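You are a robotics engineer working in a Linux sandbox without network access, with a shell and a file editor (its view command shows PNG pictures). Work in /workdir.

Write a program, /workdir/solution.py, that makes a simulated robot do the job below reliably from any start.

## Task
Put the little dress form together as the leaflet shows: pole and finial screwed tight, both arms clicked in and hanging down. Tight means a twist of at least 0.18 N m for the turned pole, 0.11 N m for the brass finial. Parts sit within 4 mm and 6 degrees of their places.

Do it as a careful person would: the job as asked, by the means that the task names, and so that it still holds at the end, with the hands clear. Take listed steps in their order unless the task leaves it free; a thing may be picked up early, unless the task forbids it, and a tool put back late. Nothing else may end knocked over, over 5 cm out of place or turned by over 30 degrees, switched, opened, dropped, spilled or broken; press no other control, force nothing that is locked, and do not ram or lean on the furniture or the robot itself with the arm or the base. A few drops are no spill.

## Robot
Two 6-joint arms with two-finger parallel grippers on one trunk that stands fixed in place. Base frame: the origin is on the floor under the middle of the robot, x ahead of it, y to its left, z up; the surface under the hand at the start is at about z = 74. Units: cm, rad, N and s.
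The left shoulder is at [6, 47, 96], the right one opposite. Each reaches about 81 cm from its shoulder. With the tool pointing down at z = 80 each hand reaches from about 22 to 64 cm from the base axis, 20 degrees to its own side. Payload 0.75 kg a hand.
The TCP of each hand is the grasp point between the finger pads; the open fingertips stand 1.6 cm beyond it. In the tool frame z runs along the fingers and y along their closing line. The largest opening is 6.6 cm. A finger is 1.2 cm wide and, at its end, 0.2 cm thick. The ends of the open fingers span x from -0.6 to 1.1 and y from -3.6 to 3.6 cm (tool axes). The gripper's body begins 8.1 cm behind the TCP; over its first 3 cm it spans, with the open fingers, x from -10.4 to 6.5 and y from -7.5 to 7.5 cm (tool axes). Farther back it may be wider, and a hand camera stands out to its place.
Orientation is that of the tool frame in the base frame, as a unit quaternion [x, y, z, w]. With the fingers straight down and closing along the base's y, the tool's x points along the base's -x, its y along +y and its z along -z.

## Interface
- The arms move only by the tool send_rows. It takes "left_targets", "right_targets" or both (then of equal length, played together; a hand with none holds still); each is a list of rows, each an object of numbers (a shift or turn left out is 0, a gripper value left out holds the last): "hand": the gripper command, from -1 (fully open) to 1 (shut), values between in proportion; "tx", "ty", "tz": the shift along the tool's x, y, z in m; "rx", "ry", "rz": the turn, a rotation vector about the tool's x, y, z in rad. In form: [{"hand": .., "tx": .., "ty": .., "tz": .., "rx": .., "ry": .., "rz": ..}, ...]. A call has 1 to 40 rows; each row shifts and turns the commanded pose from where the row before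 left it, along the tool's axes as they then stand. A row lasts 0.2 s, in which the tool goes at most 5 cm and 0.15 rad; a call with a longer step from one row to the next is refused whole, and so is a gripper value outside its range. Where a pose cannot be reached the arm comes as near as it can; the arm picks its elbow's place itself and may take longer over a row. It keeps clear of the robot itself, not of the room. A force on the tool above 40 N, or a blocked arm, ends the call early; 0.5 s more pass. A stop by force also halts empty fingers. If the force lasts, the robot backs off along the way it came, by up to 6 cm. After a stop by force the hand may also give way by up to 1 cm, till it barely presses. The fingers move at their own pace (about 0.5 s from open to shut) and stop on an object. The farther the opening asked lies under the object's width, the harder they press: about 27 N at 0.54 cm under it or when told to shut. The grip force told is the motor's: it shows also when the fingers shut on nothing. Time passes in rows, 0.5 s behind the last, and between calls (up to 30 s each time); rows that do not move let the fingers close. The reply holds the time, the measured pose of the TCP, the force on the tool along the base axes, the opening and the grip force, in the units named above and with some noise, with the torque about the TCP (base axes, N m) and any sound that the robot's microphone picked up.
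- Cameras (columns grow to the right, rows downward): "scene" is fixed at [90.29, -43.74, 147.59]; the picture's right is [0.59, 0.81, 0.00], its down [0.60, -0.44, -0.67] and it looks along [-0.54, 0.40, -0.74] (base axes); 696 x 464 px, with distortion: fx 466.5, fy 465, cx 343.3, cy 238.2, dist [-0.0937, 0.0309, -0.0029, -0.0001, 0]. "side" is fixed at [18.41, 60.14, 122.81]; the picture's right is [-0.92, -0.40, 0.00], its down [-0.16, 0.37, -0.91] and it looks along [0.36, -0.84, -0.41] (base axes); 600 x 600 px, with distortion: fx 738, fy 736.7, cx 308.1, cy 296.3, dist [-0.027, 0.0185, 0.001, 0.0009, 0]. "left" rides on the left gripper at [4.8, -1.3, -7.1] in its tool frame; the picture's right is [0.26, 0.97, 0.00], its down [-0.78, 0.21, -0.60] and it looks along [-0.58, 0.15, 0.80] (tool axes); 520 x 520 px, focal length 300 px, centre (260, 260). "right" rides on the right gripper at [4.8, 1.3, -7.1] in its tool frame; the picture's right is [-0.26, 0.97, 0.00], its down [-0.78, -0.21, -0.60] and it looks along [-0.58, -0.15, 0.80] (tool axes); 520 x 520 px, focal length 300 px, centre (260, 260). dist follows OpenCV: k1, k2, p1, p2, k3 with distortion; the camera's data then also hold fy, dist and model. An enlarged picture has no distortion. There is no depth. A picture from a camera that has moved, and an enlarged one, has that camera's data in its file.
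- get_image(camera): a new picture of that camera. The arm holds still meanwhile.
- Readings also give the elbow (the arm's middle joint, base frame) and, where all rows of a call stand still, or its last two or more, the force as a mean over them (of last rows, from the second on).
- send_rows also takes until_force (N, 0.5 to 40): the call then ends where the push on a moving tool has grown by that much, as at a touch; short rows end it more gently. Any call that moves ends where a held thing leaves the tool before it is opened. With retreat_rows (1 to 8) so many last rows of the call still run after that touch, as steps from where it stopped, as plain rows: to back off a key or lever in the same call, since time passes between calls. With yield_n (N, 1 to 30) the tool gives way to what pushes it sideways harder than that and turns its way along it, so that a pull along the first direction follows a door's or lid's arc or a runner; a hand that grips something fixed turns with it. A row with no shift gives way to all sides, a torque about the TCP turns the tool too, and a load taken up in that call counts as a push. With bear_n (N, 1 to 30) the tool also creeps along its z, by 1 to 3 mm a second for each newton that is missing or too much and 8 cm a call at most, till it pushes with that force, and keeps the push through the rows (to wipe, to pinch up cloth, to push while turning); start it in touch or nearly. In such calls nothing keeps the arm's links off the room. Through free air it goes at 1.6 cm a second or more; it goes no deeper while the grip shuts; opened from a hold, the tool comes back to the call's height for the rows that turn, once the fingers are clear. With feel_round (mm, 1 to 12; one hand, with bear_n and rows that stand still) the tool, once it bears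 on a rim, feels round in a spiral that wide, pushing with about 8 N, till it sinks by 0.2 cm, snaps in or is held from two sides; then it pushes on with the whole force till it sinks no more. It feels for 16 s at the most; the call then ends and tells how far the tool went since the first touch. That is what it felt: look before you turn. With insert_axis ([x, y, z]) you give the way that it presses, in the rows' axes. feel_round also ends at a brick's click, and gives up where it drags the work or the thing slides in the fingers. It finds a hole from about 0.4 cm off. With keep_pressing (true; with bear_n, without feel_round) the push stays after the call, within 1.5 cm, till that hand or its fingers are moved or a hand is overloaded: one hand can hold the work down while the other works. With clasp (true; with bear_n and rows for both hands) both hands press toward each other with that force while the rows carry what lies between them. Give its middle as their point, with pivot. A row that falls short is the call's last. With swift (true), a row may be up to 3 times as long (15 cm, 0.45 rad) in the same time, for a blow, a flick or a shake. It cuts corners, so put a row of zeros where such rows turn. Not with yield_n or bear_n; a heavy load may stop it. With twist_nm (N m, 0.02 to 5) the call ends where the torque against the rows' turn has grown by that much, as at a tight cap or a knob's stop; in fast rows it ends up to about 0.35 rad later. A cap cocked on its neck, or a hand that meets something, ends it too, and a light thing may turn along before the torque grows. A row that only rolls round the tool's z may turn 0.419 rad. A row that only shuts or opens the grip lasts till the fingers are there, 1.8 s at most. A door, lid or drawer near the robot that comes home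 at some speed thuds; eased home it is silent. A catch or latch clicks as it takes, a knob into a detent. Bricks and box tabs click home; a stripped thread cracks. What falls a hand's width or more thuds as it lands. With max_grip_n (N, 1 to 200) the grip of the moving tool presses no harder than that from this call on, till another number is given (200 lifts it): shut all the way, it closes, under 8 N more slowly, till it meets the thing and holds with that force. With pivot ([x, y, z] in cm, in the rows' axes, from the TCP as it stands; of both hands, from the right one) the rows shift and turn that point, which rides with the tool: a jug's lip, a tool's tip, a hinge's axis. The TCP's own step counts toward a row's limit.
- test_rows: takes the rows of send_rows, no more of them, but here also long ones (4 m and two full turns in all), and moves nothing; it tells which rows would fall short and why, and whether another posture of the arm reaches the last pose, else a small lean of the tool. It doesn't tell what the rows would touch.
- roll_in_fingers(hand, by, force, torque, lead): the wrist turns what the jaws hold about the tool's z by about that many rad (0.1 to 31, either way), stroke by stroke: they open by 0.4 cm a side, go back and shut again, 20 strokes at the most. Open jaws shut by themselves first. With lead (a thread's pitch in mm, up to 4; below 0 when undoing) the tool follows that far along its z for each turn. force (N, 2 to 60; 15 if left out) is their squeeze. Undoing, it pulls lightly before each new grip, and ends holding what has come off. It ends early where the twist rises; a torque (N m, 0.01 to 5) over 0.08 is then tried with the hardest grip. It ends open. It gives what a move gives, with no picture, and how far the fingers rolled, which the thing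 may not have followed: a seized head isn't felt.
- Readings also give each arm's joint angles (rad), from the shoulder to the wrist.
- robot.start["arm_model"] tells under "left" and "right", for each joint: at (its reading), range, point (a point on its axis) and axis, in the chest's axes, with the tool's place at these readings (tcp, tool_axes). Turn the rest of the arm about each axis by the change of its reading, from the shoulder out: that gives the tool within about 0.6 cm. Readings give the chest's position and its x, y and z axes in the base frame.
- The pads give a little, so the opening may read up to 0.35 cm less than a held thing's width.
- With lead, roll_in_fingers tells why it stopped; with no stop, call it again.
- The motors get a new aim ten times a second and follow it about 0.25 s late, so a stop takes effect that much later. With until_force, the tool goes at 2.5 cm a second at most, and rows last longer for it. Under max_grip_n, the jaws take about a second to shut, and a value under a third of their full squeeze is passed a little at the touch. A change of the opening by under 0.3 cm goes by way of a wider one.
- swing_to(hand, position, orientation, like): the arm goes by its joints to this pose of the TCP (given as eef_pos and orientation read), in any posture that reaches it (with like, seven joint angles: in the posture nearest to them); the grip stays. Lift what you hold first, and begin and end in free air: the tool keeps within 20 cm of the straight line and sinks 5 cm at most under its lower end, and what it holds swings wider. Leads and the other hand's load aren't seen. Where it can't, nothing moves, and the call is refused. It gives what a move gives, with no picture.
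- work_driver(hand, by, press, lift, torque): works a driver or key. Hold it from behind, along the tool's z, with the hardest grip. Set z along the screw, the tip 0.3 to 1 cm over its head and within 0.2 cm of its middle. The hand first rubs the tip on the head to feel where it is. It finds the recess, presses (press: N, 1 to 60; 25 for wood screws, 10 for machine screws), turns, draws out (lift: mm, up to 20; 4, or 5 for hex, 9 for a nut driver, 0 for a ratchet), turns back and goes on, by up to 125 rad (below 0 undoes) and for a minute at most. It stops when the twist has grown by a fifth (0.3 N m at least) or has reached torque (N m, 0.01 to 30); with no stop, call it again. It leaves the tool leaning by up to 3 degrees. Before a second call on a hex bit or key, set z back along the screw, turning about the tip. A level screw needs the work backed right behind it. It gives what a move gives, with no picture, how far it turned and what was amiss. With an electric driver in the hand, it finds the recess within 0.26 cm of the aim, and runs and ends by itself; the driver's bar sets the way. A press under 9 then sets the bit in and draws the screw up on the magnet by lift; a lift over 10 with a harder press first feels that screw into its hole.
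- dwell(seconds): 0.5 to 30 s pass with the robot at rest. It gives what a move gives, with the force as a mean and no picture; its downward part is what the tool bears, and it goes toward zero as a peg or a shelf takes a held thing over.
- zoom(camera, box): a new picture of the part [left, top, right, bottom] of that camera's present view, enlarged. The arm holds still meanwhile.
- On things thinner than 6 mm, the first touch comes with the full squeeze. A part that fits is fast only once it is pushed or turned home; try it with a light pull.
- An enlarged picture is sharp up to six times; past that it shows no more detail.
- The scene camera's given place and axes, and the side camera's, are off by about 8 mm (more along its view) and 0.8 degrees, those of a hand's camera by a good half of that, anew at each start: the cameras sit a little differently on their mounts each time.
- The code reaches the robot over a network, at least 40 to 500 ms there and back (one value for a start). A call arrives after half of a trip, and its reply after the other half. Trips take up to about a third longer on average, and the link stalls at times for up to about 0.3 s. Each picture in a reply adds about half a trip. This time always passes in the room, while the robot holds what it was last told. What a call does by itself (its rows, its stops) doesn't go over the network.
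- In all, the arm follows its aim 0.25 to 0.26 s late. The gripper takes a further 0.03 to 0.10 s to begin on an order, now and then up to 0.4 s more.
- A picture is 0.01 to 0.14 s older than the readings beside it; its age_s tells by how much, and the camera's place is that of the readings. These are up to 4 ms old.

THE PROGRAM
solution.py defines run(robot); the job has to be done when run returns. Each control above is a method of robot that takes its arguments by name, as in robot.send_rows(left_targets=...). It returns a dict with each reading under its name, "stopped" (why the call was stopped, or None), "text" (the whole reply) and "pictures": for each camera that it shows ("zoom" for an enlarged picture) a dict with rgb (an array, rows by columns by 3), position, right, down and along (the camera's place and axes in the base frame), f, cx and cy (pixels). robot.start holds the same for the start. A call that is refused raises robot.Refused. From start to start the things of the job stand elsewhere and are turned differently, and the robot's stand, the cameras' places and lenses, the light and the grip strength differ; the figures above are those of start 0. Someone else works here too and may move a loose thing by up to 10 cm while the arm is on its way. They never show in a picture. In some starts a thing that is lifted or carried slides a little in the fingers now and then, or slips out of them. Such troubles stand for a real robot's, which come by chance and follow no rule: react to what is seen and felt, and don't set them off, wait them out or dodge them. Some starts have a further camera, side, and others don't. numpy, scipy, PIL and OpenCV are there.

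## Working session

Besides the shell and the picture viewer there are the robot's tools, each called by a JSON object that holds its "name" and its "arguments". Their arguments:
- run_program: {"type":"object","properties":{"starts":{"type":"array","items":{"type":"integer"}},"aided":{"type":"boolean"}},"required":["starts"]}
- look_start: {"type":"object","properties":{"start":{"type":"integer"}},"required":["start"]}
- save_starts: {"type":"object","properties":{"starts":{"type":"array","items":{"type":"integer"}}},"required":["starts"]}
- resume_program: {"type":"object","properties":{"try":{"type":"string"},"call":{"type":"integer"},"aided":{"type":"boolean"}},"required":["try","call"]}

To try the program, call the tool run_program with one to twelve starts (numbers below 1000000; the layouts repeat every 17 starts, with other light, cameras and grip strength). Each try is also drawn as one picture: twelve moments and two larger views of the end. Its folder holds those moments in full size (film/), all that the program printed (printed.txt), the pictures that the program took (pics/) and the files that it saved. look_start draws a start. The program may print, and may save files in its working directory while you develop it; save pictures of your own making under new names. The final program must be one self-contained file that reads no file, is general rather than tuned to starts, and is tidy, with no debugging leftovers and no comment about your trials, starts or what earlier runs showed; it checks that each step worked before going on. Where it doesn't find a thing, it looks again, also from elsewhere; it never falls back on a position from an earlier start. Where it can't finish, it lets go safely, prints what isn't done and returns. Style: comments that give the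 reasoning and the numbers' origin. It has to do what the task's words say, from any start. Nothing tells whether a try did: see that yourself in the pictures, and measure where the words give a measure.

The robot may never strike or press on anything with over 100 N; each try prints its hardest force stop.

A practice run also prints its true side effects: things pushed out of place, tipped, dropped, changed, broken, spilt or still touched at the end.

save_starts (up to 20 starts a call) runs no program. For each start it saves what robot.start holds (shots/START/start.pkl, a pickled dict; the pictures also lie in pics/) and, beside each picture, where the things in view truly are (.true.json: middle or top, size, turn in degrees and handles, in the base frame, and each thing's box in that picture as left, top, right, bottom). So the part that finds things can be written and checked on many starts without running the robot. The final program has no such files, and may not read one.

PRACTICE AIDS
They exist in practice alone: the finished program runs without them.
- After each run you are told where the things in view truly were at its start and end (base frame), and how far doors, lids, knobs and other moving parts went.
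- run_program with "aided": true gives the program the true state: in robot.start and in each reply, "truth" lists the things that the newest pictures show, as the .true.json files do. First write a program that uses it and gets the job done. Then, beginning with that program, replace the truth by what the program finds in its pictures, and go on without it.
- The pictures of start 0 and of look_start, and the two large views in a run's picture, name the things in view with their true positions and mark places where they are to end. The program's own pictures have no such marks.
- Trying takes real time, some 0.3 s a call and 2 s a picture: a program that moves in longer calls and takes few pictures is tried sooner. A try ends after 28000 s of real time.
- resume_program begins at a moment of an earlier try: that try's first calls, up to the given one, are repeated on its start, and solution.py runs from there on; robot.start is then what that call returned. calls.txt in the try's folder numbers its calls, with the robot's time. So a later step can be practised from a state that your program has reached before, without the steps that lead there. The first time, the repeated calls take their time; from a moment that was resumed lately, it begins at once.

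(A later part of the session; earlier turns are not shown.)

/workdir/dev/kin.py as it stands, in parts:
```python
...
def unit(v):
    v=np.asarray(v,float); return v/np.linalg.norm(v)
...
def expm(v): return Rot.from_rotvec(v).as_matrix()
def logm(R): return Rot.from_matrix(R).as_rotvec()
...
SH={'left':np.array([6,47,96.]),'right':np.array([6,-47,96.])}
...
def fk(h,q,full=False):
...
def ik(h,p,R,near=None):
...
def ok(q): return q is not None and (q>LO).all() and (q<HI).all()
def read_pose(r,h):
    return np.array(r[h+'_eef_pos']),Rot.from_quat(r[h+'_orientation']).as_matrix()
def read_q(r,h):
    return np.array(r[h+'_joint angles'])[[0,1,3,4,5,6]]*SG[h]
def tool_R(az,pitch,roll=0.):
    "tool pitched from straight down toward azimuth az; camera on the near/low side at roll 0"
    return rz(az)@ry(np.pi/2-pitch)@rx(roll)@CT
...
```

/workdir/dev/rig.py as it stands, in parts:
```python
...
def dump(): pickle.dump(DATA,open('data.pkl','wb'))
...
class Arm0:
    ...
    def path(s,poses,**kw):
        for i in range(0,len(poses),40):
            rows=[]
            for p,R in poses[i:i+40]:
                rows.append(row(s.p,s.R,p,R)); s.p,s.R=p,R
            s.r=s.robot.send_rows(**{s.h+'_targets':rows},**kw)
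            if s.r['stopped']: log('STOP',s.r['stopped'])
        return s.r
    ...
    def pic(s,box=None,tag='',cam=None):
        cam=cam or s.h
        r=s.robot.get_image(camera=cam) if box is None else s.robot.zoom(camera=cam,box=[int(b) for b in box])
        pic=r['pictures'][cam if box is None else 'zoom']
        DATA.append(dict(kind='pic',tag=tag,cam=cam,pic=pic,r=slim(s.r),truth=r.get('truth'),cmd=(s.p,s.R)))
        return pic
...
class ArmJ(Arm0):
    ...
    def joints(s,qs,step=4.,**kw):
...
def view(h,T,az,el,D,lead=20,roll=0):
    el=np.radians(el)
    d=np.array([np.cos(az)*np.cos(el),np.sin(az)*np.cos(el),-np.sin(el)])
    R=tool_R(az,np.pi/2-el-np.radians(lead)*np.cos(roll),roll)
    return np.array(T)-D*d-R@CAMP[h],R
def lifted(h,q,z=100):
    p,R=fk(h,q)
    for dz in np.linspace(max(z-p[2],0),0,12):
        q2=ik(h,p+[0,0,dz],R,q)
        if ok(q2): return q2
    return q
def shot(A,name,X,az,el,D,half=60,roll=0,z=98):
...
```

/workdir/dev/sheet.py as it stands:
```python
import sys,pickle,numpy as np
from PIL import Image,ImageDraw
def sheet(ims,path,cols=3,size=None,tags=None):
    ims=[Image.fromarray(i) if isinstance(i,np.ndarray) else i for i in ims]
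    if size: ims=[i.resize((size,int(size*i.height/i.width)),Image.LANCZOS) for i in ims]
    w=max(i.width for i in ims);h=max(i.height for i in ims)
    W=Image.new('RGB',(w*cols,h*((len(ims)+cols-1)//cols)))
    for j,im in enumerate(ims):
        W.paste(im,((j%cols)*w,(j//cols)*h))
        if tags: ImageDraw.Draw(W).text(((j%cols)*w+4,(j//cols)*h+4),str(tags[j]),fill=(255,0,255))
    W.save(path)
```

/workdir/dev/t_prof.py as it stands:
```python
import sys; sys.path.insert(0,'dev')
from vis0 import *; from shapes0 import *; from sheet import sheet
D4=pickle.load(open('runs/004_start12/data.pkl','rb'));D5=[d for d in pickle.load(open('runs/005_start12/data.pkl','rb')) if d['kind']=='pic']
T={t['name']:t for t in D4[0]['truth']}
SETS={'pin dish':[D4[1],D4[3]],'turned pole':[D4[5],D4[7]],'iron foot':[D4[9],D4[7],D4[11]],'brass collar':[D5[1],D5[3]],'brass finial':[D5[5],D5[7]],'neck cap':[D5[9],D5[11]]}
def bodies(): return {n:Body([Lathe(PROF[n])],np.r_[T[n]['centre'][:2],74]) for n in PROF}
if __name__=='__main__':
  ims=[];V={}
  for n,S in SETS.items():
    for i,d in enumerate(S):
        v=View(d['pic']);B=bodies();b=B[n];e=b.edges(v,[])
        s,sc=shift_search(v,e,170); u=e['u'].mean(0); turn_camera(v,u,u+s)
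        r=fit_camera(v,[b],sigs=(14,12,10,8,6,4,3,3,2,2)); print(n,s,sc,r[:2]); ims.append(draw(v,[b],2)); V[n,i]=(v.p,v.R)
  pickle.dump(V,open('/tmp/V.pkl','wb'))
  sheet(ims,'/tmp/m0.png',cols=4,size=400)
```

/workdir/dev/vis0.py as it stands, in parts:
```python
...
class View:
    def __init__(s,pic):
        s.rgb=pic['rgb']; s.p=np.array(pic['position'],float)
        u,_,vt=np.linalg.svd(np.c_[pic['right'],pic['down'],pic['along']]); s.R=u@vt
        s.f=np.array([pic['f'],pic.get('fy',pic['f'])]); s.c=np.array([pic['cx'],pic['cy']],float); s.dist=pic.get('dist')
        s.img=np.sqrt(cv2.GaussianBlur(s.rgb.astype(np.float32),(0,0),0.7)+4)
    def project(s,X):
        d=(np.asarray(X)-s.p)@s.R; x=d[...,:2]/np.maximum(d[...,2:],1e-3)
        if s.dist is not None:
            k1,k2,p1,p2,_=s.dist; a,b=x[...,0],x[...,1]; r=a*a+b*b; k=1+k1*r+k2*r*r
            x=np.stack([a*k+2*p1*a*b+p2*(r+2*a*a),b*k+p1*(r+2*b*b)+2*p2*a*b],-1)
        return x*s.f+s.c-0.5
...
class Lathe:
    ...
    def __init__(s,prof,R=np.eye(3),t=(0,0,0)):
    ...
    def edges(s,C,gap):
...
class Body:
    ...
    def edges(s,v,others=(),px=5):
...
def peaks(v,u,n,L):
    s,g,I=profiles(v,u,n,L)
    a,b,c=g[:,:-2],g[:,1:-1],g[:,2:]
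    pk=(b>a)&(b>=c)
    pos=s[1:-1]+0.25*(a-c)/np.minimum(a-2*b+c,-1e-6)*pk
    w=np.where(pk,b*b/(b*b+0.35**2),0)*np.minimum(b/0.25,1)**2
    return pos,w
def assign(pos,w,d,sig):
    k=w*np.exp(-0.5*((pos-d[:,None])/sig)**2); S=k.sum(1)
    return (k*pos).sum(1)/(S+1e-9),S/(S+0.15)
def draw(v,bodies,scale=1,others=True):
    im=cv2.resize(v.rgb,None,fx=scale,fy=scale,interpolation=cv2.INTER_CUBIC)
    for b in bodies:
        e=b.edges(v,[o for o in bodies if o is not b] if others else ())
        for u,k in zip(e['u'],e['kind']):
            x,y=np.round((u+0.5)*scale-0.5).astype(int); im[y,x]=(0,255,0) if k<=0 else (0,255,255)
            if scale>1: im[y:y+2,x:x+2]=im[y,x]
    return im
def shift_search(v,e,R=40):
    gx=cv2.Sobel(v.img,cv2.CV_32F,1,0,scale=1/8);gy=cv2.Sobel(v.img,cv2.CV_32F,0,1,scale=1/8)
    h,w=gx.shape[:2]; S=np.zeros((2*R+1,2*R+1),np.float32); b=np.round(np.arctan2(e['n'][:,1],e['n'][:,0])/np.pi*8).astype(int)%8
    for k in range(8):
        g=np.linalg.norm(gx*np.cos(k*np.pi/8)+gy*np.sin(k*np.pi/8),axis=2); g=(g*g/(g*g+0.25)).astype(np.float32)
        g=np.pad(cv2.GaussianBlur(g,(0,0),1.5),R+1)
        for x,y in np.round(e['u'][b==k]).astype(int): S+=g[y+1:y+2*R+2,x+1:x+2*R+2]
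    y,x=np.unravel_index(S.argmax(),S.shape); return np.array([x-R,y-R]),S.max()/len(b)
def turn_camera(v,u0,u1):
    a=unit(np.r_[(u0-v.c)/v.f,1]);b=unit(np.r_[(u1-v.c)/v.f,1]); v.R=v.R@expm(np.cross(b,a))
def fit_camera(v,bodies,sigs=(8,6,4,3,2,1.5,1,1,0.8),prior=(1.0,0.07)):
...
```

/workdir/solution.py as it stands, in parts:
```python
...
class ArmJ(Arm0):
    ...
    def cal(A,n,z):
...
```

```bash
cd /workdir; cat > dev/t_err.py <<'EOF'
import sys; sys.path.insert(0,'dev')
from kin import *
O=[o for o in pickle.load(open('/tmp/cal.pkl','rb')) if o['w']>0.7 and o['h']==sys.argv[1]]
def sk(v): return np.array([[0,-v[2],v[1]],[v[2],0,-v[0]],[-v[1],v[0],0]])
def basis(o):
    h,q=o['h'],o['q'];p,R,J,e,w=fk(h,q,True);c=o['p0'];B={}
    Jc=J.copy();Jc[:3]+=np.cross(J[3:].T,c-p).T
    g=np.zeros(6)
    for m,X,k in ((0.9,(SH[h]+e)/2+(e-SH[h])*0.2,2),(0.8,(e+w)/2,4),(0.9,w+R[:,2]*8-R[:,0]*1.0,6)):
        Jx=J[:3]+np.cross(J[3:].T,X-p).T; g[:k]+=-9.81*m*Jx[2,:k]/100
    o['g']=g
    for j in range(6): B[f'q{j}']=(Jc[:,j],0.04)
    for j in range(1,5): B[f'flex{j}']=(Jc[:,j]*g[j],0.01 if j<3 else 0.03)
    for j in range(1,6): B[f'sgn{j}']=(Jc[:,j]*np.tanh(g[j]/0.03),0.01)
    for j in range(6): B[f'gain{j}']=(Jc[:,j]*(q[j]-[0,0.3,1.5,0,1,0][j]),0.02)
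    for j in range(3):
        a=np.eye(3)[j];B[f'base{j}']=(np.r_[a,0,0,0],0.5); B[f'mt{j}']=(np.r_[R@a,0,0,0],0.5);B[f'mr{j}']=(np.r_[0,0,0,R@a],0.01)
        if j<2: B[f'tilt{j}']=(np.r_[np.cross(a,c-SH[h]),a],0.01)
    B['len1']=(np.r_[unit(e-SH[h]),0,0,0],0.3);B['len2']=(np.r_[unit(w-e),0,0,0],0.3)
    return B
Bs=[basis(o) for o in O]
def fit(pref,show=False):
    ks=[k for k in Bs[0] if k.rstrip('0123456789') in pref]
    H=np.diag([1/Bs[0][k][1]**2 for k in ks]);b=0;S=[]
    for o,B in zip(O,Bs):
        A=np.array([B[k][0] for k in ks]).T; y=np.r_[o['p']-o['p0'],logm(o['R']@o['R0'].T)]
        Wt=np.linalg.inv(4*o['C']+np.diag([0.1**2]*3+[0.003**2]*3)); H=H+A.T@Wt@A;b=b+A.T@Wt@y;S.append((A,y,Wt))
    x=np.linalg.solve(H,b);r=np.array([y-A@x for A,y,_ in S]);chi=np.mean([e@W@e for e,(_,_,W) in zip(r,S)])
    print(pref,'chi %.1f'%chi,'pos',np.median(np.abs(r[:,:3]),0)*1.48,'rot',np.degrees(np.median(np.abs(r[:,3:]),0))*1.48)
    if show:
        sd=np.sqrt(np.diag(np.linalg.inv(H)));print('  ',' '.join(f'{k}={v:.3f}({s:.3f})' for k,v,s in zip(ks,x,sd)))
    return r
fit(['q']);fit(['q','mt','mr'],1);fit(['q','mt','mr','flex'],1);fit(['q','mt','mr','base','tilt'],1);fit(['q','mt','mr','gain'],1);fit(['q','mt','mr','sgn','flex'],1)
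r=fit(['q','mt','mr','flex','sgn','gain','base','tilt','len'],1)
EOF
python3 dev/t_err.py left
```

```text
['q'] chi 25.2 pos [0.312 0.376 0.313] rot [0.818 0.558 0.222]
['q', 'mt', 'mr'] chi 12.5 pos [0.201 0.277 0.195] rot [0.841 0.413 0.152]
   q0=-0.031(0.001) q1=0.012(0.001) q2=-0.009(0.001) q3=0.063(0.001) q4=-0.015(0.001) q5=0.006(0.010) mt0=-0.115(0.027) mr0=-0.003(0.001) mt1=0.306(0.053) mr1=-0.001(0.001) mt2=-0.620(0.039) mr2=0.000(0.010)
['q', 'mt', 'mr', 'flex'] chi 12.1 pos [0.194 0.259 0.191] rot [0.698 0.457 0.199]
   q0=-0.031(0.001) q1=0.014(0.002) q2=-0.006(0.003) q3=0.063(0.001) q4=-0.015(0.001) q5=0.005(0.010) flex1=-0.000(0.000) flex2=-0.001(0.001) flex3=0.008(0.004) flex4=0.003(0.003) mt0=-0.124(0.027) mr0=-0.003(0.001) mt1=0.309(0.053) mr1=-0.002(0.001) mt2=-0.604(0.043) mr2=0.001(0.010)
['q', 'mt', 'mr', 'base', 'tilt'] chi 7.6 pos [0.184 0.183 0.163] rot [0.438 0.326 0.174]
   q0=-0.020(0.002) q1=0.008(0.004) q2=-0.009(0.002) q3=0.060(0.001) q4=-0.017(0.001) q5=0.016(0.010) base0=-0.425(0.072) mt0=-0.047(0.031) mr0=0.003(0.001) tilt0=0.010(0.002) base1=-0.411(0.086) mt1=0.412(0.054) mr1=-0.004(0.001) tilt1=0.001(0.002) base2=0.392(0.086) mt2=-0.423(0.072) mr2=0.000(0.010)
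['q', 'mt', 'mr', 'gain'] chi 12.2 pos [0.185 0.253 0.196] rot [0.729 0.429 0.177]
   q0=-0.030(0.002) q1=0.013(0.001) q2=-0.012(0.002) q3=0.064(0.001) q4=-0.013(0.001) q5=0.005(0.010) gain0=0.000(0.002) gain1=-0.001(0.002) gain2=0.003(0.002) gain3=0.000(0.001) gain4=0.002(0.001) gain5=0.001(0.001) mt0=-0.105(0.028) mr0=-0.003(0.001) mt1=0.299(0.054) mr1=-0.001(0.001) mt2=-0.616(0.053) mr2=0.001(0.010)
['q', 'mt', 'mr', 'sgn', 'flex'] chi 11.9 pos [0.198 0.254 0.195] rot [0.685 0.484 0.167]
   q0=-0.031(0.001) q1=0.014(0.010) q2=-0.005(0.010) q3=0.063(0.001) q4=-0.015(0.001) q5=0.005(0.010) flex1=-0.000(0.000) flex2=-0.001(0.001) flex3=-0.003(0.006) flex4=-0.000(0.005) sgn1=0.001(0.010) sgn2=-0.000(0.010) sgn3=0.002(0.001) sgn4=0.002(0.002) sgn5=0.003(0.001) mt0=-0.131(0.028) mr0=-0.003(0.001) mt1=0.304(0.053) mr1=-0.002(0.001) mt2=-0.614(0.044) mr2=0.001(0.010)
['q', 'mt', 'mr', 'flex', 'sgn', 'gain', 'base', 'tilt', 'len'] chi 6.1 pos [0.174 0.145 0.129] rot [0.386 0.253 0.112]
   q0=-0.022(0.003) q1=0.008(0.013) q2=-0.021(0.013) q3=0.060(0.001) q4=-0.009(0.003) q5=0.016(0.010) flex1=0.001(0.001) flex2=-0.002(0.002) flex3=-0.027(0.010) flex4=0.003(0.007) sgn1=0.001(0.010) sgn2=-0.001(0.010) sgn3=0.003(0.001) sgn4=-0.003(0.002) sgn5=0.004(0.002) gain0=-0.005(0.004) gain1=-0.005(0.007) gain2=0.008(0.005) gain3=0.001(0.001) gain4=0.007(0.003) gain5=0.000(0.001) base0=-0.770(0.149) mt0=-0.069(0.035) mr0=0.004(0.001) tilt0=0.016(0.003) base1=-0.143(0.146) mt1=0.403(0.055) mr1=-0.002(0.001) tilt1=0.009(0.004) base2=0.528(0.173) mt2=-0.335(0.127) mr2=0.000(0.010) len1=-0.005(0.146) len2=-0.010(0.152)
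```

```bash
cd /workdir; cat > dev/shapes0.py <<'EOF'
PROF={
'iron foot':[(0,0,0),(5.5,0,0),(5.5,0.45,0),(5.2,0.65,0),(2.7,1.25,0),(1.7,1.85,0),(1.7,2.2,1),(0.3,2.2,1),(0.3,3.88,0),(0.2,4.0,0),(0,4.0,0)],
'pin dish':[(0.33,0,0),(2.45,0,0),(2.8,0.28,0),(2.8,1.4,1),(2.62,1.4,1),(2.62,0.5,1),(0.33,0.25,1),(0.33,0,0)],
'brass collar':[(0.53,0,0),(1.38,0,0),(1.5,0.12,0),(1.5,1.25,1),(1.35,1.4,1),(0.62,1.4,1),(0.53,1.3,1),(0.53,0,0)],
'neck cap':[(0.28,0,0),(1.45,0,0),(1.55,0.1,0),(1.55,0.7,0),(1.1,0.92,0),(0.28,1.0,1),(0.28,0,0)],
'turned pole':[(0,0,0),(1.4,0,0),(1.4,0.6,0),(0.9,1.2,0),(0.9,1.8,0),(1.15,2.7,0),(1.35,3.6,0),(1.3,4.5,0),(1.05,5.2,0),(0.8,5.8,0),(0.8,6.1,0),(1.1,6.4,0),(1.1,6.7,1),(0.48,6.7,1),(0.48,12.2,0),(0.3,12.6,0),(0,12.6,0)],
'brass finial':[(0,0,0),(0.8,0,0),(0.8,0.3,0),(0.58,0.6,0),(0.58,0.95,0),(1.15,1.5,0),(1.2,2.2,0),(0.45,3.1,0),(0.08,3.6,0),(0,3.6,0)],
}
EOF
cat > dev/ba.py <<'EOF'
import sys; sys.path.insert(0,'dev')
from vis0 import *; from sheet import sheet
def bundle(groups,bodies,sigs,free_prof,pos_sd=0.03,rot_sd=None,sd=0.12,fixz0=True,cam_sd=(1.0,0.05)):
    "groups: list of (views sharing a pose, names or None). Refines cameras, body poses, profiles"
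    idx={};n=0;x_sd=[]
    def add(k,s):
        nonlocal n; idx[k]=n; n+=len(s); x_sd.extend(s)
    for g in range(len(groups)): add(('cam',g),[cam_sd[0]]*3+[cam_sd[1]]*3)
    pieces={}
    for name,b in bodies.items():
        add(('body',name),getattr(b,'sd',[pos_sd,pos_sd,1e-4,1e-5,1e-5,1e-5]))
        for q in b.pieces:
            if id(q) not in pieces:
                pieces[id(q)]=q; s=[]
                for p in q.P:
                    f=name in free_prof
                    s+=[sd if f and p[0]>0 else 1e-5,sd if f and not(fixz0 and p[1]==0) else 1e-5,sd if f and q.oval and p[0]>0 else 1e-5,sd if f and q.oval else 1e-5]
                add(('prof',id(q)),s); add(('pt',id(q)),getattr(q,'tsd',[1e-5]*6))
    x=np.zeros(n);Pr=1/np.array(x_sd)**2;P0={k:q.P.copy() for k,q in pieces.items()}
    for sig in sigs:
        H=np.diag(Pr);r=-Pr*x;tot=[]
        for g,(views,names) in enumerate(groups):
            for v in views:
                for name,b in bodies.items():
                    if names and name not in names: continue
                    e=b.edges(v,[o for o in bodies.values() if o is not b]+getattr(v,'occ',[]))
                    if len(e['u'])<5: continue
                    sg=sig*(1.5 if v.f[0]>500 else 1) if sig>1 else sig
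                    pos,w=peaks(v,e['u'],e['n'],np.ceil(2.5*sg+1)); t,wt=assign(pos,w,np.zeros(len(pos)),sg)
                    W=e['X']@b.R.T+b.p
                    G=np.stack([((v.project(W+1e-3*a)-e['u'])*e['n']).sum(1)/1e-3 for a in np.eye(3)],1)
                    J=np.zeros((len(t),n));i=idx['cam',g];J[:,i:i+3]=-G;J[:,i+3:i+6]=-np.cross(W-v.p,G)
                    i=idx['body',name];J[:,i:i+3]=G;J[:,i+3:i+6]=np.cross(W-b.p,G)
                    for pi,q in enumerate(b.pieces):
                        m=np.nonzero(e['pc']==pi)[0]; Gb=G[m]@b.R; Gl=Gb@q.R; K=e['K'][m];F=e['F'][m];k=np.clip(np.floor(K).astype(int),0,len(q.P)-2);a=K-k
                        i=idx['pt',id(q)];J[m,i:i+3]=Gb;J[m,i+3:i+6]=np.cross(e['X'][m]-q.t,Gb)
                        for kk,ww in ((k,1-a),(k+1,a)):
                            i=idx['prof',id(q)]+4*kk
                            J[m,i]+=ww*(Gl[:,0]*np.cos(F)+(0 if q.oval else Gl[:,1]*np.sin(F)));J[m,i+1]+=ww*Gl[:,2]
                            if q.oval: J[m,i+2]+=ww*Gl[:,1]*np.sin(F);J[m,i+3]+=ww*Gl[:,1]
                    c=np.nonzero(np.abs(J).sum(0))[0];Jc=J[:,c];wt=wt/max(sg,1)**2
                    H[np.ix_(c,c)]+=Jc.T@(Jc*wt[:,None]);r[c]+=Jc.T@(wt*t);tot.append((wt.sum(),(wt*t*t).sum(),len(t)))
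        dx=np.linalg.solve(H,r)*(1.3 if sig<3 else 1);x+=dx;tot=np.sum(tot,0)
        for g,(views,_) in enumerate(groups):
            d=dx[idx['cam',g]:][:6]
            for v in views: v.p=v.p+d[:3];v.R=expm(d[3:])@v.R
        for name,b in bodies.items():
            d=dx[idx['body',name]:][:6];b.p=b.p+d[:3];b.R=expm(d[3:])@b.R
        for k,q in pieces.items():
            d=x[idx['prof',k]:][:4*len(q.P)].reshape(-1,4);P=P0[k].copy();P[:,[0,1,3,4]]+=d*(np.abs(d)>1e-4)
            if not q.oval: P[:,3]=P[:,0]
            d=dx[idx['pt',k]:][:6]; q.__init__(P,expm(d[3:])@q.R,q.t+d[:3])
    print('rms',np.sqrt(tot[1]/tot[0]),tot[0]/tot[2])
    return idx,np.linalg.inv(H)
EOF
cat > dev/t_ba.py <<'EOF'
import sys; sys.path.insert(0,'dev')
from t_prof import *; from ba import *
import kin
def model(h,q,p0,R0,tp,tR):
    dq={'left':np.array([-0.028,0.012,-0.009,0.062,-0.015,0.006]),'right':np.array([0.03,-0.01,-0.01,-0.025,0,-0.02])}[h]
    a,A=fk(h,q);b,B=fk(h,q+dq);dR=B@A.T
    return b+dR@(p0-a)+(tR@[-0.1,0.3,-0.6] if h=='left' else [0,0,0.5]),dR@R0
B=bodies();groups=[];meta=[]
for D,rng in ((D4,range(12)),(D5,range(len(D5)))):
    for i in rng:
        d=D[i]
        if d['tag'].endswith('z') or d['tag']=='torso': continue
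        v=View(d['pic']);h=d['cam'];q=read_q(d['r'],h);tp,tR=read_pose(d['r'],h);m=dict(h=h,q=q,p0=v.p.copy(),R0=v.R.copy(),tp=tp,tR=tR,tag=d['tag'])
        v.p,v.R=model(h,q,v.p,v.R,tp,tR)
        Es=[b.edges(v,[]) for b in B.values()]; e={k:np.concatenate([x[k] for x in Es]) for k in ('u','n')}
        s,sc=shift_search(v,e,20); u=e['u'].mean(0); turn_camera(v,u,u+s)
        w,rms,C=fit_camera(v,list(B.values()),sigs=(5,4,3,2,1.5,1,1),prior=(0.4,0.01))
        vs=[v]
        if d['tag']!='cal':
            z=View(D[i+1]['pic']);z.p,z.R=v.p.copy(),v.R.copy();vs.append(z)
        if w>0.68: groups.append((vs,None));meta.append(m)
        else: print('drop',d['tag'],w)
idx,C=bundle(groups,B,(3,3,2,2,2,1.5,1.5,1.5,1,1,1,1,1,0.8,0.8,0.8,0.8,0.8),list(B))
for n,b in B.items(): print(repr(n)+':',[(round(float(p[0]),3),round(float(p[1]),3),int(p[2])) for p in b.pieces[0].P],',#',b.p[:2]-T[n]['centre'][:2])
for g,m in enumerate(meta):
    i=idx['cam',g];m.update(p=groups[g][0][0].p,R=groups[g][0][0].R,C=C[i:i+6,i:i+6],w=1)
pickle.dump(meta,open('/tmp/cal.pkl','wb'))
sheet([draw(g[0][1],list(B.values()),2) for g in groups if len(g[0])>1][:12],'/tmp/m0.png',cols=4,size=390)
pickle.dump((groups,B),open('/tmp/ba.pkl','wb'))
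EOF
time python3 dev/t_ba.py; python3 dev/t_err.py left
```

```text
rms 0.4246639704358633 0.792350879587319
'iron foot': [(0.0, 0.0, 0), (5.484, 0.0, 0), (5.476, 0.402, 0), (5.405, 0.512, 0), (2.697, 1.27, 0), (1.715, 1.851, 0), (1.701, 2.19, 1), (0.29, 2.233, 1), (0.29, 3.864, 0), (0.19, 3.994, 0), (0.0, 4.0, 0)] ,# [ 0.014 -0.008]
'pin dish': [(0.393, 0.0, 0), (2.362, 0.0, 0), (2.781, 0.308, 0), (2.784, 1.419, 1), (2.634, 1.422, 1), (2.536, 0.632, 1), (0.339, 0.424, 1), (0.388, 0.0, 0)] ,# [-0.031  0.013]
'brass collar': [(0.554, 0.0, 0), (1.354, 0.0, 0), (1.51, 0.14, 0), (1.504, 1.221, 1), (1.356, 1.371, 1), (0.58, 1.383, 1), (0.54, 1.271, 1), (0.553, 0.0, 0)] ,# [ 0.027 -0.001]
'neck cap': [(0.334, 0.0, 0), (1.374, 0.0, 0), (1.527, 0.136, 0), (1.532, 0.854, 0), (1.163, 0.998, 0), (0.279, 1.004, 1), (0.259, 0.0, 0)] ,# [-0.019 -0.004]
'turned pole': [(0.0, 0.0, 0), (1.368, 0.0, 0), (1.38, 0.601, 0), (0.9, 1.12, 0), (0.891, 1.618, 0), (1.304, 2.889, 0), (1.283, 3.593, 0), (1.235, 4.238, 0), (0.906, 5.212, 0), (0.79, 5.86, 0), (0.973, 6.315, 0), (1.164, 6.389, 0), (1.194, 6.405, 1), (0.505, 6.529, 1), (0.495, 12.178, 0), (0.294, 12.586, 0), (0.0, 12.624, 0)] ,# [-0.002  0.042]
'brass finial': [(0.0, 0.0, 0), (0.831, 0.0, 0), (0.848, 0.237, 0), (0.601, 0.633, 0), (0.638, 0.993, 0), (1.136, 1.42, 0), (1.206, 2.337, 0), (0.515, 3.063, 0), (0.102, 3.584, 0), (0.0, 3.6, 0)] ,# [ 0.012 -0.042]
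['q'] chi 12.8 pos [0.242 0.284 0.142] rot [0.508 0.257 0.194]
['q', 'mt', 'mr'] chi 5.5 pos [0.154 0.191 0.099] rot [0.345 0.218 0.238]
   q0=-0.029(0.001) q1=0.005(0.001) q2=-0.004(0.001) q3=0.061(0.001) q4=-0.017(0.001) q5=0.010(0.010) mt0=-0.026(0.026) mr0=-0.002(0.001) mt1=0.297(0.054) mr1=-0.004(0.001) mt2=-0.392(0.040) mr2=0.001(0.010)
['q', 'mt', 'mr', 'flex'] chi 5.3 pos [0.16  0.169 0.091] rot [0.336 0.218 0.24 ]
   q0=-0.029(0.001) q1=0.004(0.002) q2=0.001(0.002) q3=0.061(0.001) q4=-0.016(0.001) q5=0.009(0.010) flex1=0.000(0.000) flex2=-0.001(0.001) flex3=0.004(0.004) flex4=-0.000(0.003) mt0=-0.029(0.027) mr0=-0.002(0.001) mt1=0.298(0.054) mr1=-0.004(0.001) mt2=-0.370(0.043) mr2=0.001(0.010)
['q', 'mt', 'mr', 'base', 'tilt'] chi 2.3 pos [0.06  0.027 0.066] rot [0.164 0.116 0.078]
   q0=-0.020(0.002) q1=0.010(0.004) q2=-0.008(0.002) q3=0.059(0.001) q4=-0.017(0.001) q5=0.017(0.010) base0=-0.482(0.074) mt0=-0.048(0.033) mr0=0.004(0.001) tilt0=0.004(0.002) base1=-0.295(0.083) mt1=0.431(0.055) mr1=-0.005(0.001) tilt1=-0.005(0.002) base2=0.087(0.084) mt2=-0.365(0.069) mr2=0.000(0.010)
['q', 'mt', 'mr', 'gain'] chi 5.1 pos [0.116 0.199 0.089] rot [0.381 0.222 0.254]
   q0=-0.025(0.002) q1=0.002(0.002) q2=-0.005(0.002) q3=0.062(0.001) q4=-0.014(0.001) q5=0.009(0.010) gain0=0.006(0.002) gain1=0.006(0.002) gain2=0.006(0.002) gain3=0.000(0.001) gain4=0.002(0.001) gain5=-0.000(0.001) mt0=-0.026(0.028) mr0=-0.002(0.001) mt1=0.289(0.054) mr1=-0.003(0.001) mt2=-0.278(0.052) mr2=0.001(0.010)
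['q', 'mt', 'mr', 'sgn', 'flex'] chi 5.3 pos [0.162 0.169 0.089] rot [0.351 0.24  0.224]
   q0=-0.029(0.001) q1=0.004(0.010) q2=0.001(0.010) q3=0.061(0.001) q4=-0.016(0.001) q5=0.009(0.010) flex1=0.000(0.000) flex2=-0.001(0.001) flex3=-0.001(0.007) flex4=-0.001(0.005) sgn1=0.000(0.010) sgn2=0.000(0.010) sgn3=0.001(0.001) sgn4=0.001(0.002) sgn5=0.000(0.002) mt0=-0.032(0.027) mr0=-0.002(0.001) mt1=0.295(0.054) mr1=-0.004(0.001) mt2=-0.369(0.044) mr2=0.001(0.010)
['q', 'mt', 'mr', 'flex', 'sgn', 'gain', 'base', 'tilt', 'len'] chi 1.7 pos [0.043 0.055 0.046] rot [0.138 0.1   0.08 ]
   q0=-0.020(0.003) q1=0.012(0.013) q2=-0.013(0.013) q3=0.060(0.001) q4=-0.013(0.003) q5=0.017(0.010) flex1=-0.001(0.001) flex2=-0.000(0.002) flex3=-0.012(0.010) flex4=-0.003(0.007) sgn1=0.001(0.010) sgn2=-0.001(0.010) sgn3=0.001(0.001) sgn4=-0.000(0.002) sgn5=0.001(0.002) gain0=-0.000(0.004) gain1=0.007(0.007) gain2=0.005(0.005) gain3=0.000(0.001) gain4=0.003(0.003) gain5=0.000(0.001) base0=-0.613(0.144) mt0=-0.039(0.036) mr0=0.004(0.001) tilt0=0.009(0.003) base1=-0.180(0.136) mt1=0.415(0.056) mr1=-0.003(0.001) tilt1=0.001(0.003) base2=0.087(0.166) mt2=-0.269(0.108) mr2=0.000(0.010) len1=0.090(0.146) len2=0.007(0.138)
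real	0m22.856s
user	0m24.362s
sys	0m1.108s
```

```bash
cd /workdir
cat dev/kin.py dev/rig.py > solution.py; cat >> solution.py <<'EOF'
def run(robot):
    L=ArmJ(robot,'left'); Rr=ArmJ(robot,'right'); s=robot.start
    T={t['name']:np.array(t['centre']) for t in s['truth']}
    to=T['linen torso']
    L.joints([ik('left',np.array([30,30,108]),tool_R(0,0))])
    rng=np.random.default_rng(1)
    # right arm: torso and arms
    Rr.joints([ik('right',np.array([28,-28,108]),tool_R(0.5,0.3))])
    for az,el,D,dz,half in ((1.2,25,30,1,150),(1.2,15,22,-5,130),(1.9,20,26,1,160),(2.3,30,28,2,160),(0.5,35,26,4,160),(0.0,45,26,5,160),(1.3,20,17,8,110),(1.0,60,18,8,130),(2.0,35,18,8,110)):
        shot(Rr,'torso',to+[0,0,dz],az,el,D,half,z=104)
    for X,az,el,D,half in (([56,-10,75],0.7,60,24,130),([62,-8,75],0.6,62,17,70),([61,-2,75],0.8,55,17,70),([56,-6,75],1.5,45,26,130),([62,-6,75],1.3,35,17,80),([62,-6,75],0.1,35,19,80)):
        shot(Rr,'arm',np.array(X),az,el,D,half,z=104)
    k=0
    while k<10:
        X=np.array([rng.uniform(45,55),rng.uniform(-2,10),75.])
        az=1.0+rng.uniform(-0.3,0.9); el=rng.uniform(25,60); D=rng.uniform(26,40); roll=rng.uniform(-1.6,1.6)
        p,R=view('right',X,az,el,D,roll=roll); q=ik('right',p,R)
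        if not ok(q) or q[4]<0.3 or q[2]<0.5 or (p[2]<100 and p[0]<48) or p[2]<85: continue
        shot(Rr,'cal',X,az,el,D,0,roll,z=104); k+=1
    Rr.joints([lifted('right',Rr.q,106),ik('right',np.array([35,-35,108]),tool_R(0,0))])
    for az,el,D,dz,half in ((-1.5,25,32,1,150),(-2.0,25,30,2,150),(-1.0,35,28,4,150),(-1.4,18,20,8,100),(-2.1,25,22,7,100)):
        shot(L,'torso',to+[0,0,dz],az,el,D,half,z=104)
    # the left gripper seen by the right camera
    L.joints([lifted('left',L.q,104),ik('left',np.array([44,14,100]),tool_R(-0.7,0))])
    p,R=view('right',np.array([44,14,105]),1.3,0,30); Rr.joints([ik('right',p,R)])
    for g,az in ((-1,1.3),(-1,1.3-np.pi/2),(1,1.3-np.pi/2),(1,1.3-np.pi),(-1,-1.0)):
        L.joints([ik('left',np.array([44,14,100]),tool_R(az,0))])
        L.r=robot.send_rows(left_targets=[{'hand':g}]); Rr.r=L.r
        Rr.pic(box=[130,30,390,290],tag='grip'); L.pic(tag='own')
    dump()
EOF
```

```text
(no output)
```

{"name": "run_program", "arguments": {"starts": [12], "aided": true}}

```text
start 12: the program ran to its end; ended at 149 s after 99 calls; force stops 0; side effects: none; picture: runs/006_start12/film.png
truly, at the start (base frame, cm): iron foot middle [40.6, 7.5, 76.0], turned -88.0 degrees; pin dish middle [36.0, 24.2, 74.7], turned 142.0 degrees; brass collar middle [30.0, 6.1, 74.7], turned -167.0 degrees; linen torso middle [34.8, -9.3, 85.0], turned -102.0 degrees; neck cap middle [54.8, 5.5, 74.5], turned 180.0 degrees; padded arm middle [56.1, -10.5, 74.9], turned 17.0 degrees; padded arm middle [54.2, -2.0, 74.9], turned -176.0 degrees; turned pole middle [42.1, 16.8, 80.3], turned -93.0 degrees; brass finial middle [51.6, 12.2, 75.8], turned 63.0 degrees; full bobbin middle [50.5, 34.7, 74.6], turned -90.0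 degrees; cotton reel middle [56.5, 34.7, 76.2], turned -90.0 degrees; full bobbin middle [50.5, 40.0, 74.6], turned -90.0 degrees; cotton reel middle [56.5, 40.0, 76.2], turned -90.0 degrees; full bobbin middle [50.5, 45.3, 74.6], turned -90.0 degrees
truly, at the end (base frame, cm): iron foot middle [40.6, 7.5, 76.0], turned -88.0 degrees; pin dish middle [36.0, 24.2, 74.7], turned 142.0 degrees; brass collar middle [30.0, 6.1, 74.7], turned -167.0 degrees; linen torso middle [34.8, -9.3, 85.0], turned -102.0 degrees; neck cap middle [54.8, 5.5, 74.5], turned 180.0 degrees; padded arm middle [56.1, -10.5, 74.9], turned 17.0 degrees; padded arm middle [54.2, -2.0, 74.9], turned -176.0 degrees; turned pole middle [42.1, 16.8, 80.3], turned -93.0 degrees; brass finial middle [51.6, 12.2, 75.8], turned 63.0 degrees; full bobbin middle [50.5, 34.7, 74.6], turned -90.0 degrees; cotton reel middle [56.5, 34.7, 76.2], turned -90.0 degrees; full bobbin middle [50.5, 40.0, 74.6], turned -90.0 degrees; cotton reel middle [56.5, 40.0, 76.2], turned -90.0 degrees; leaflet middle [79.7, 8.0, 87.3], turned -98.0 degrees; full bobbin middle [50.5, 45.3, 74.6], turned -90.0 degrees; cotton reel middle [56.5, 45.3, 76.2], turned -90.0 degrees
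```

```bash
cd /workdir; cat runs/006*/log.txt | head -20; python3 -c "
import sys;sys.path.insert(0,'dev')
from sheet import *
D=[d for d in pickle.load(open('runs/006_start12/data.pkl','rb')) if d['kind']=='pic']
Z=[(i,d) for i,d in enumerate(D) if d['tag'].endswith('z')]
sheet([d['pic']['rgb'] for i,d in Z],'/tmp/m0.png',cols=5,size=300,tags=[f'{i} '+d['tag'] for i,d in Z])
"
```

```text
no arm 62 None
no arm 55 None
```

View /tmp/m0.png

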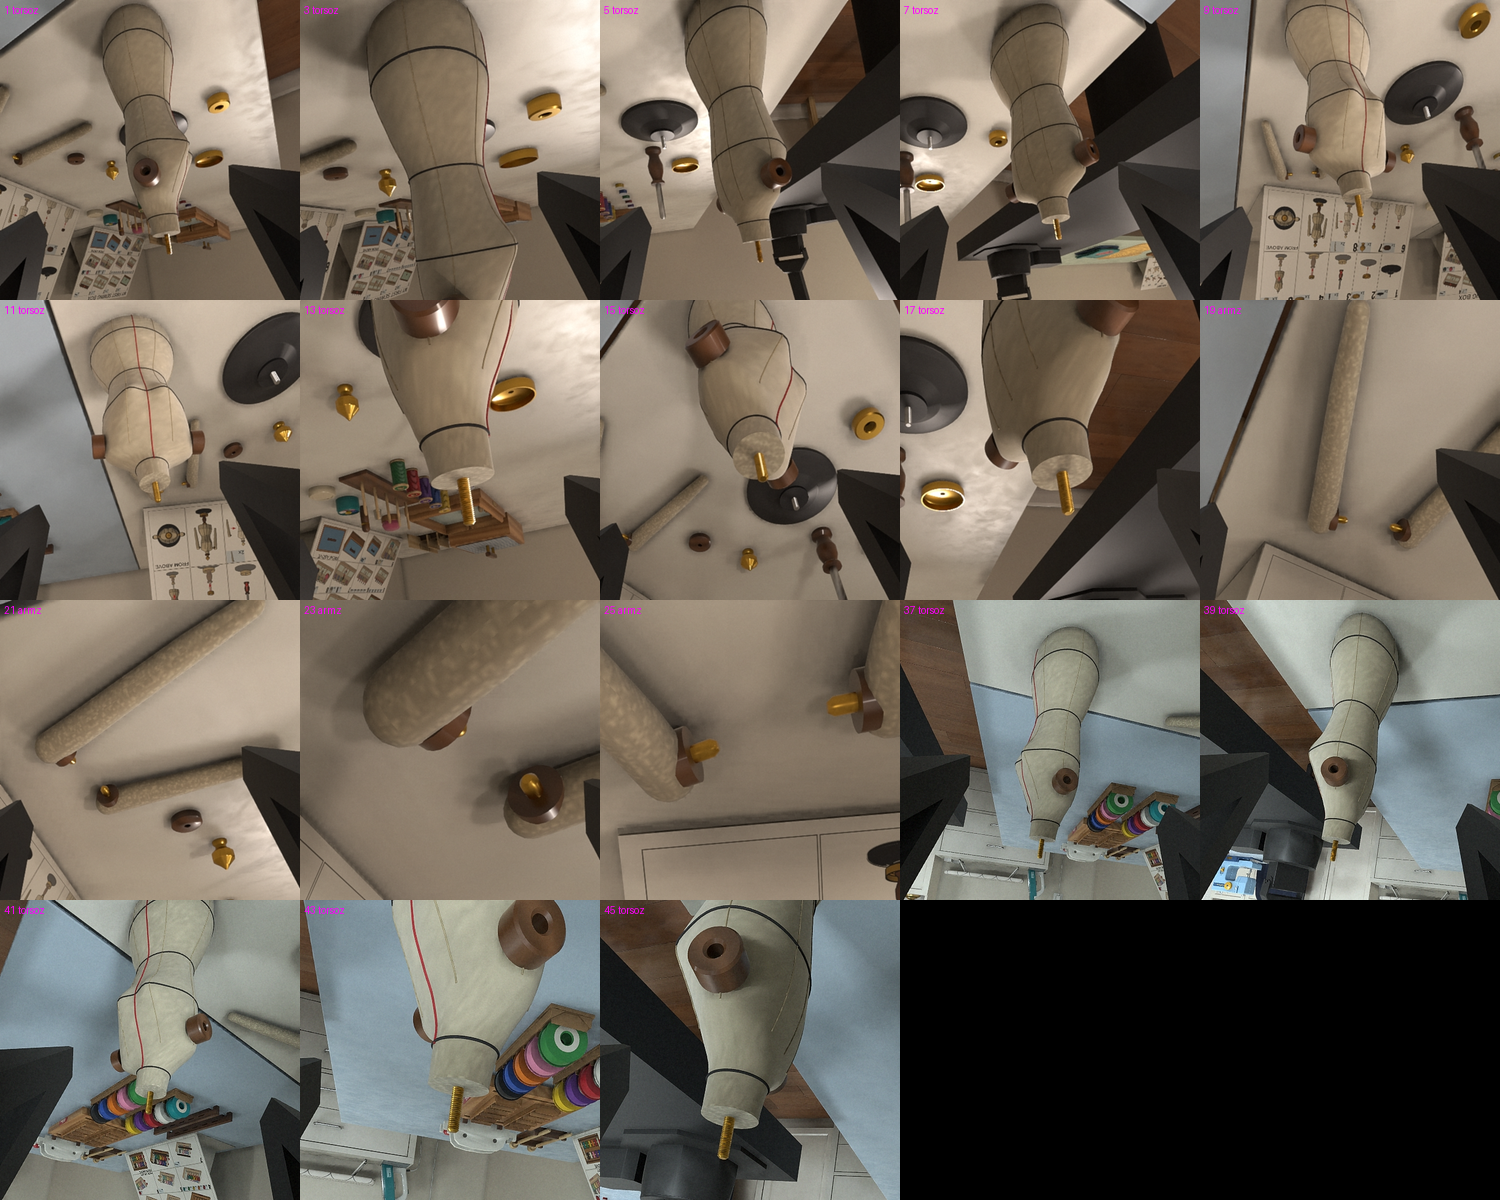

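```bash
cd /workdir; cat > dev/t_grip.py <<'EOF'
import sys; sys.path.insert(0,'dev')
from vis0 import *; from sheet import *
D=[d for d in pickle.load(open('runs/006_start12/data.pkl','rb')) if d['kind']=='pic']
G=[d for d in D if d['tag']=='grip'];O=[d for d in D if d['tag']=='own']
ims=[]
for d in G[:4]:
    v=View(d['pic']);p,R=read_pose(d['r'],'left'); print(np.linalg.norm(p-v.p),v.f, R.T@unit(p-v.p))
    ims.append(v.rgb[::-1,::-1].copy())
ims+=[O[0]['pic']['rgb'],O[2]['pic']['rgb']]
sheet([(255*(i/255.)**0.6).astype(np.uint8) for i in ims],'/tmp/m0.png',cols=3)
s=pickle.load(open('shots/0/start.pkl','rb'));v=View(s['pictures']['scene'])
def back(v,u,z):
    x=cv2.undistortPoints(np.array([[u]],float),np.array([[v.f[0],0,v.c[0]],[0,v.f[1],v.c[1]],[0,0,1]]),v.dist)[0,0]
    d=v.R@np.r_[x,1];return v.p+d*(z-v.p[2])/d[2]
for u in ((30,281),(486,79),(448,60),(228,88)): print(back(v,u,83.3))
for u in ((175,275),(596,71),(300,464),(310,448),(625,300)): print(back(v,u,74))
print([t for t in json.load(open('shots/10/pics/000_scene.true.json'))['things'] if t['name']=='leaflet'] if (json:=__import__('json')) else 0)
EOF
python3 dev/t_grip.py; grep -h -o '{"name": "leaflet"[^}]*}' shots/*/pics/*.true.json | head -3
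```

```text
30.868833797213654 [600.1 600.1] [-0.979  0.005  0.203]
30.8819445631262 [600.1 600.1] [-0.019  0.979  0.205]
30.727272902097905 [600.1 600.1] [-0.011  0.98   0.198]
30.776161229107178 [600.1 600.1] [0.98  0.015 0.197]
[ 18.585 -60.575  83.3  ]
[17.96  57.975 83.3  ]
[ 3.879 57.216 83.3  ]
[-19.491  -2.08   83.3  ]
[ 24.342 -37.607  74.   ]
[ 24.861 108.244  74.   ]
[ 69.612 -36.728  74.   ]
[ 68.492 -34.175  74.   ]
[82.086 30.606 74.   ]
[{'name': 'leaflet', 'centre': [68.6, 2.1, 87.3], 'size': [42.0, 19.3, 26.5], 'yaw': -92.0, 'tilt': 0, 'foot_top_z': [74.0, 100.5], 'box': [354, 49, 627, 298]}]
{"name": "leaflet", "centre": [68.6, 2.1, 87.3], "size": [42.0, 19.3, 26.5], "yaw": -92.0, "tilt": 0, "foot_top_z": [74.0, 100.5], "box": [0, 284, 269, 520]}
{"name": "leaflet", "centre": [68.6, 2.1, 87.3], "size": [42.0, 19.3, 26.5], "yaw": -92.0, "tilt": 0, "foot_top_z": [74.0, 100.5], "box": [280, 250, 518, 495]}
{"name": "leaflet", "centre": [68.6, 2.1, 87.3], "size": [42.0, 19.3, 26.5], "yaw": -92.0, "tilt": 0, "foot_top_z": [74.0, 100.5], "box": [354, 49, 627, 298]}
```

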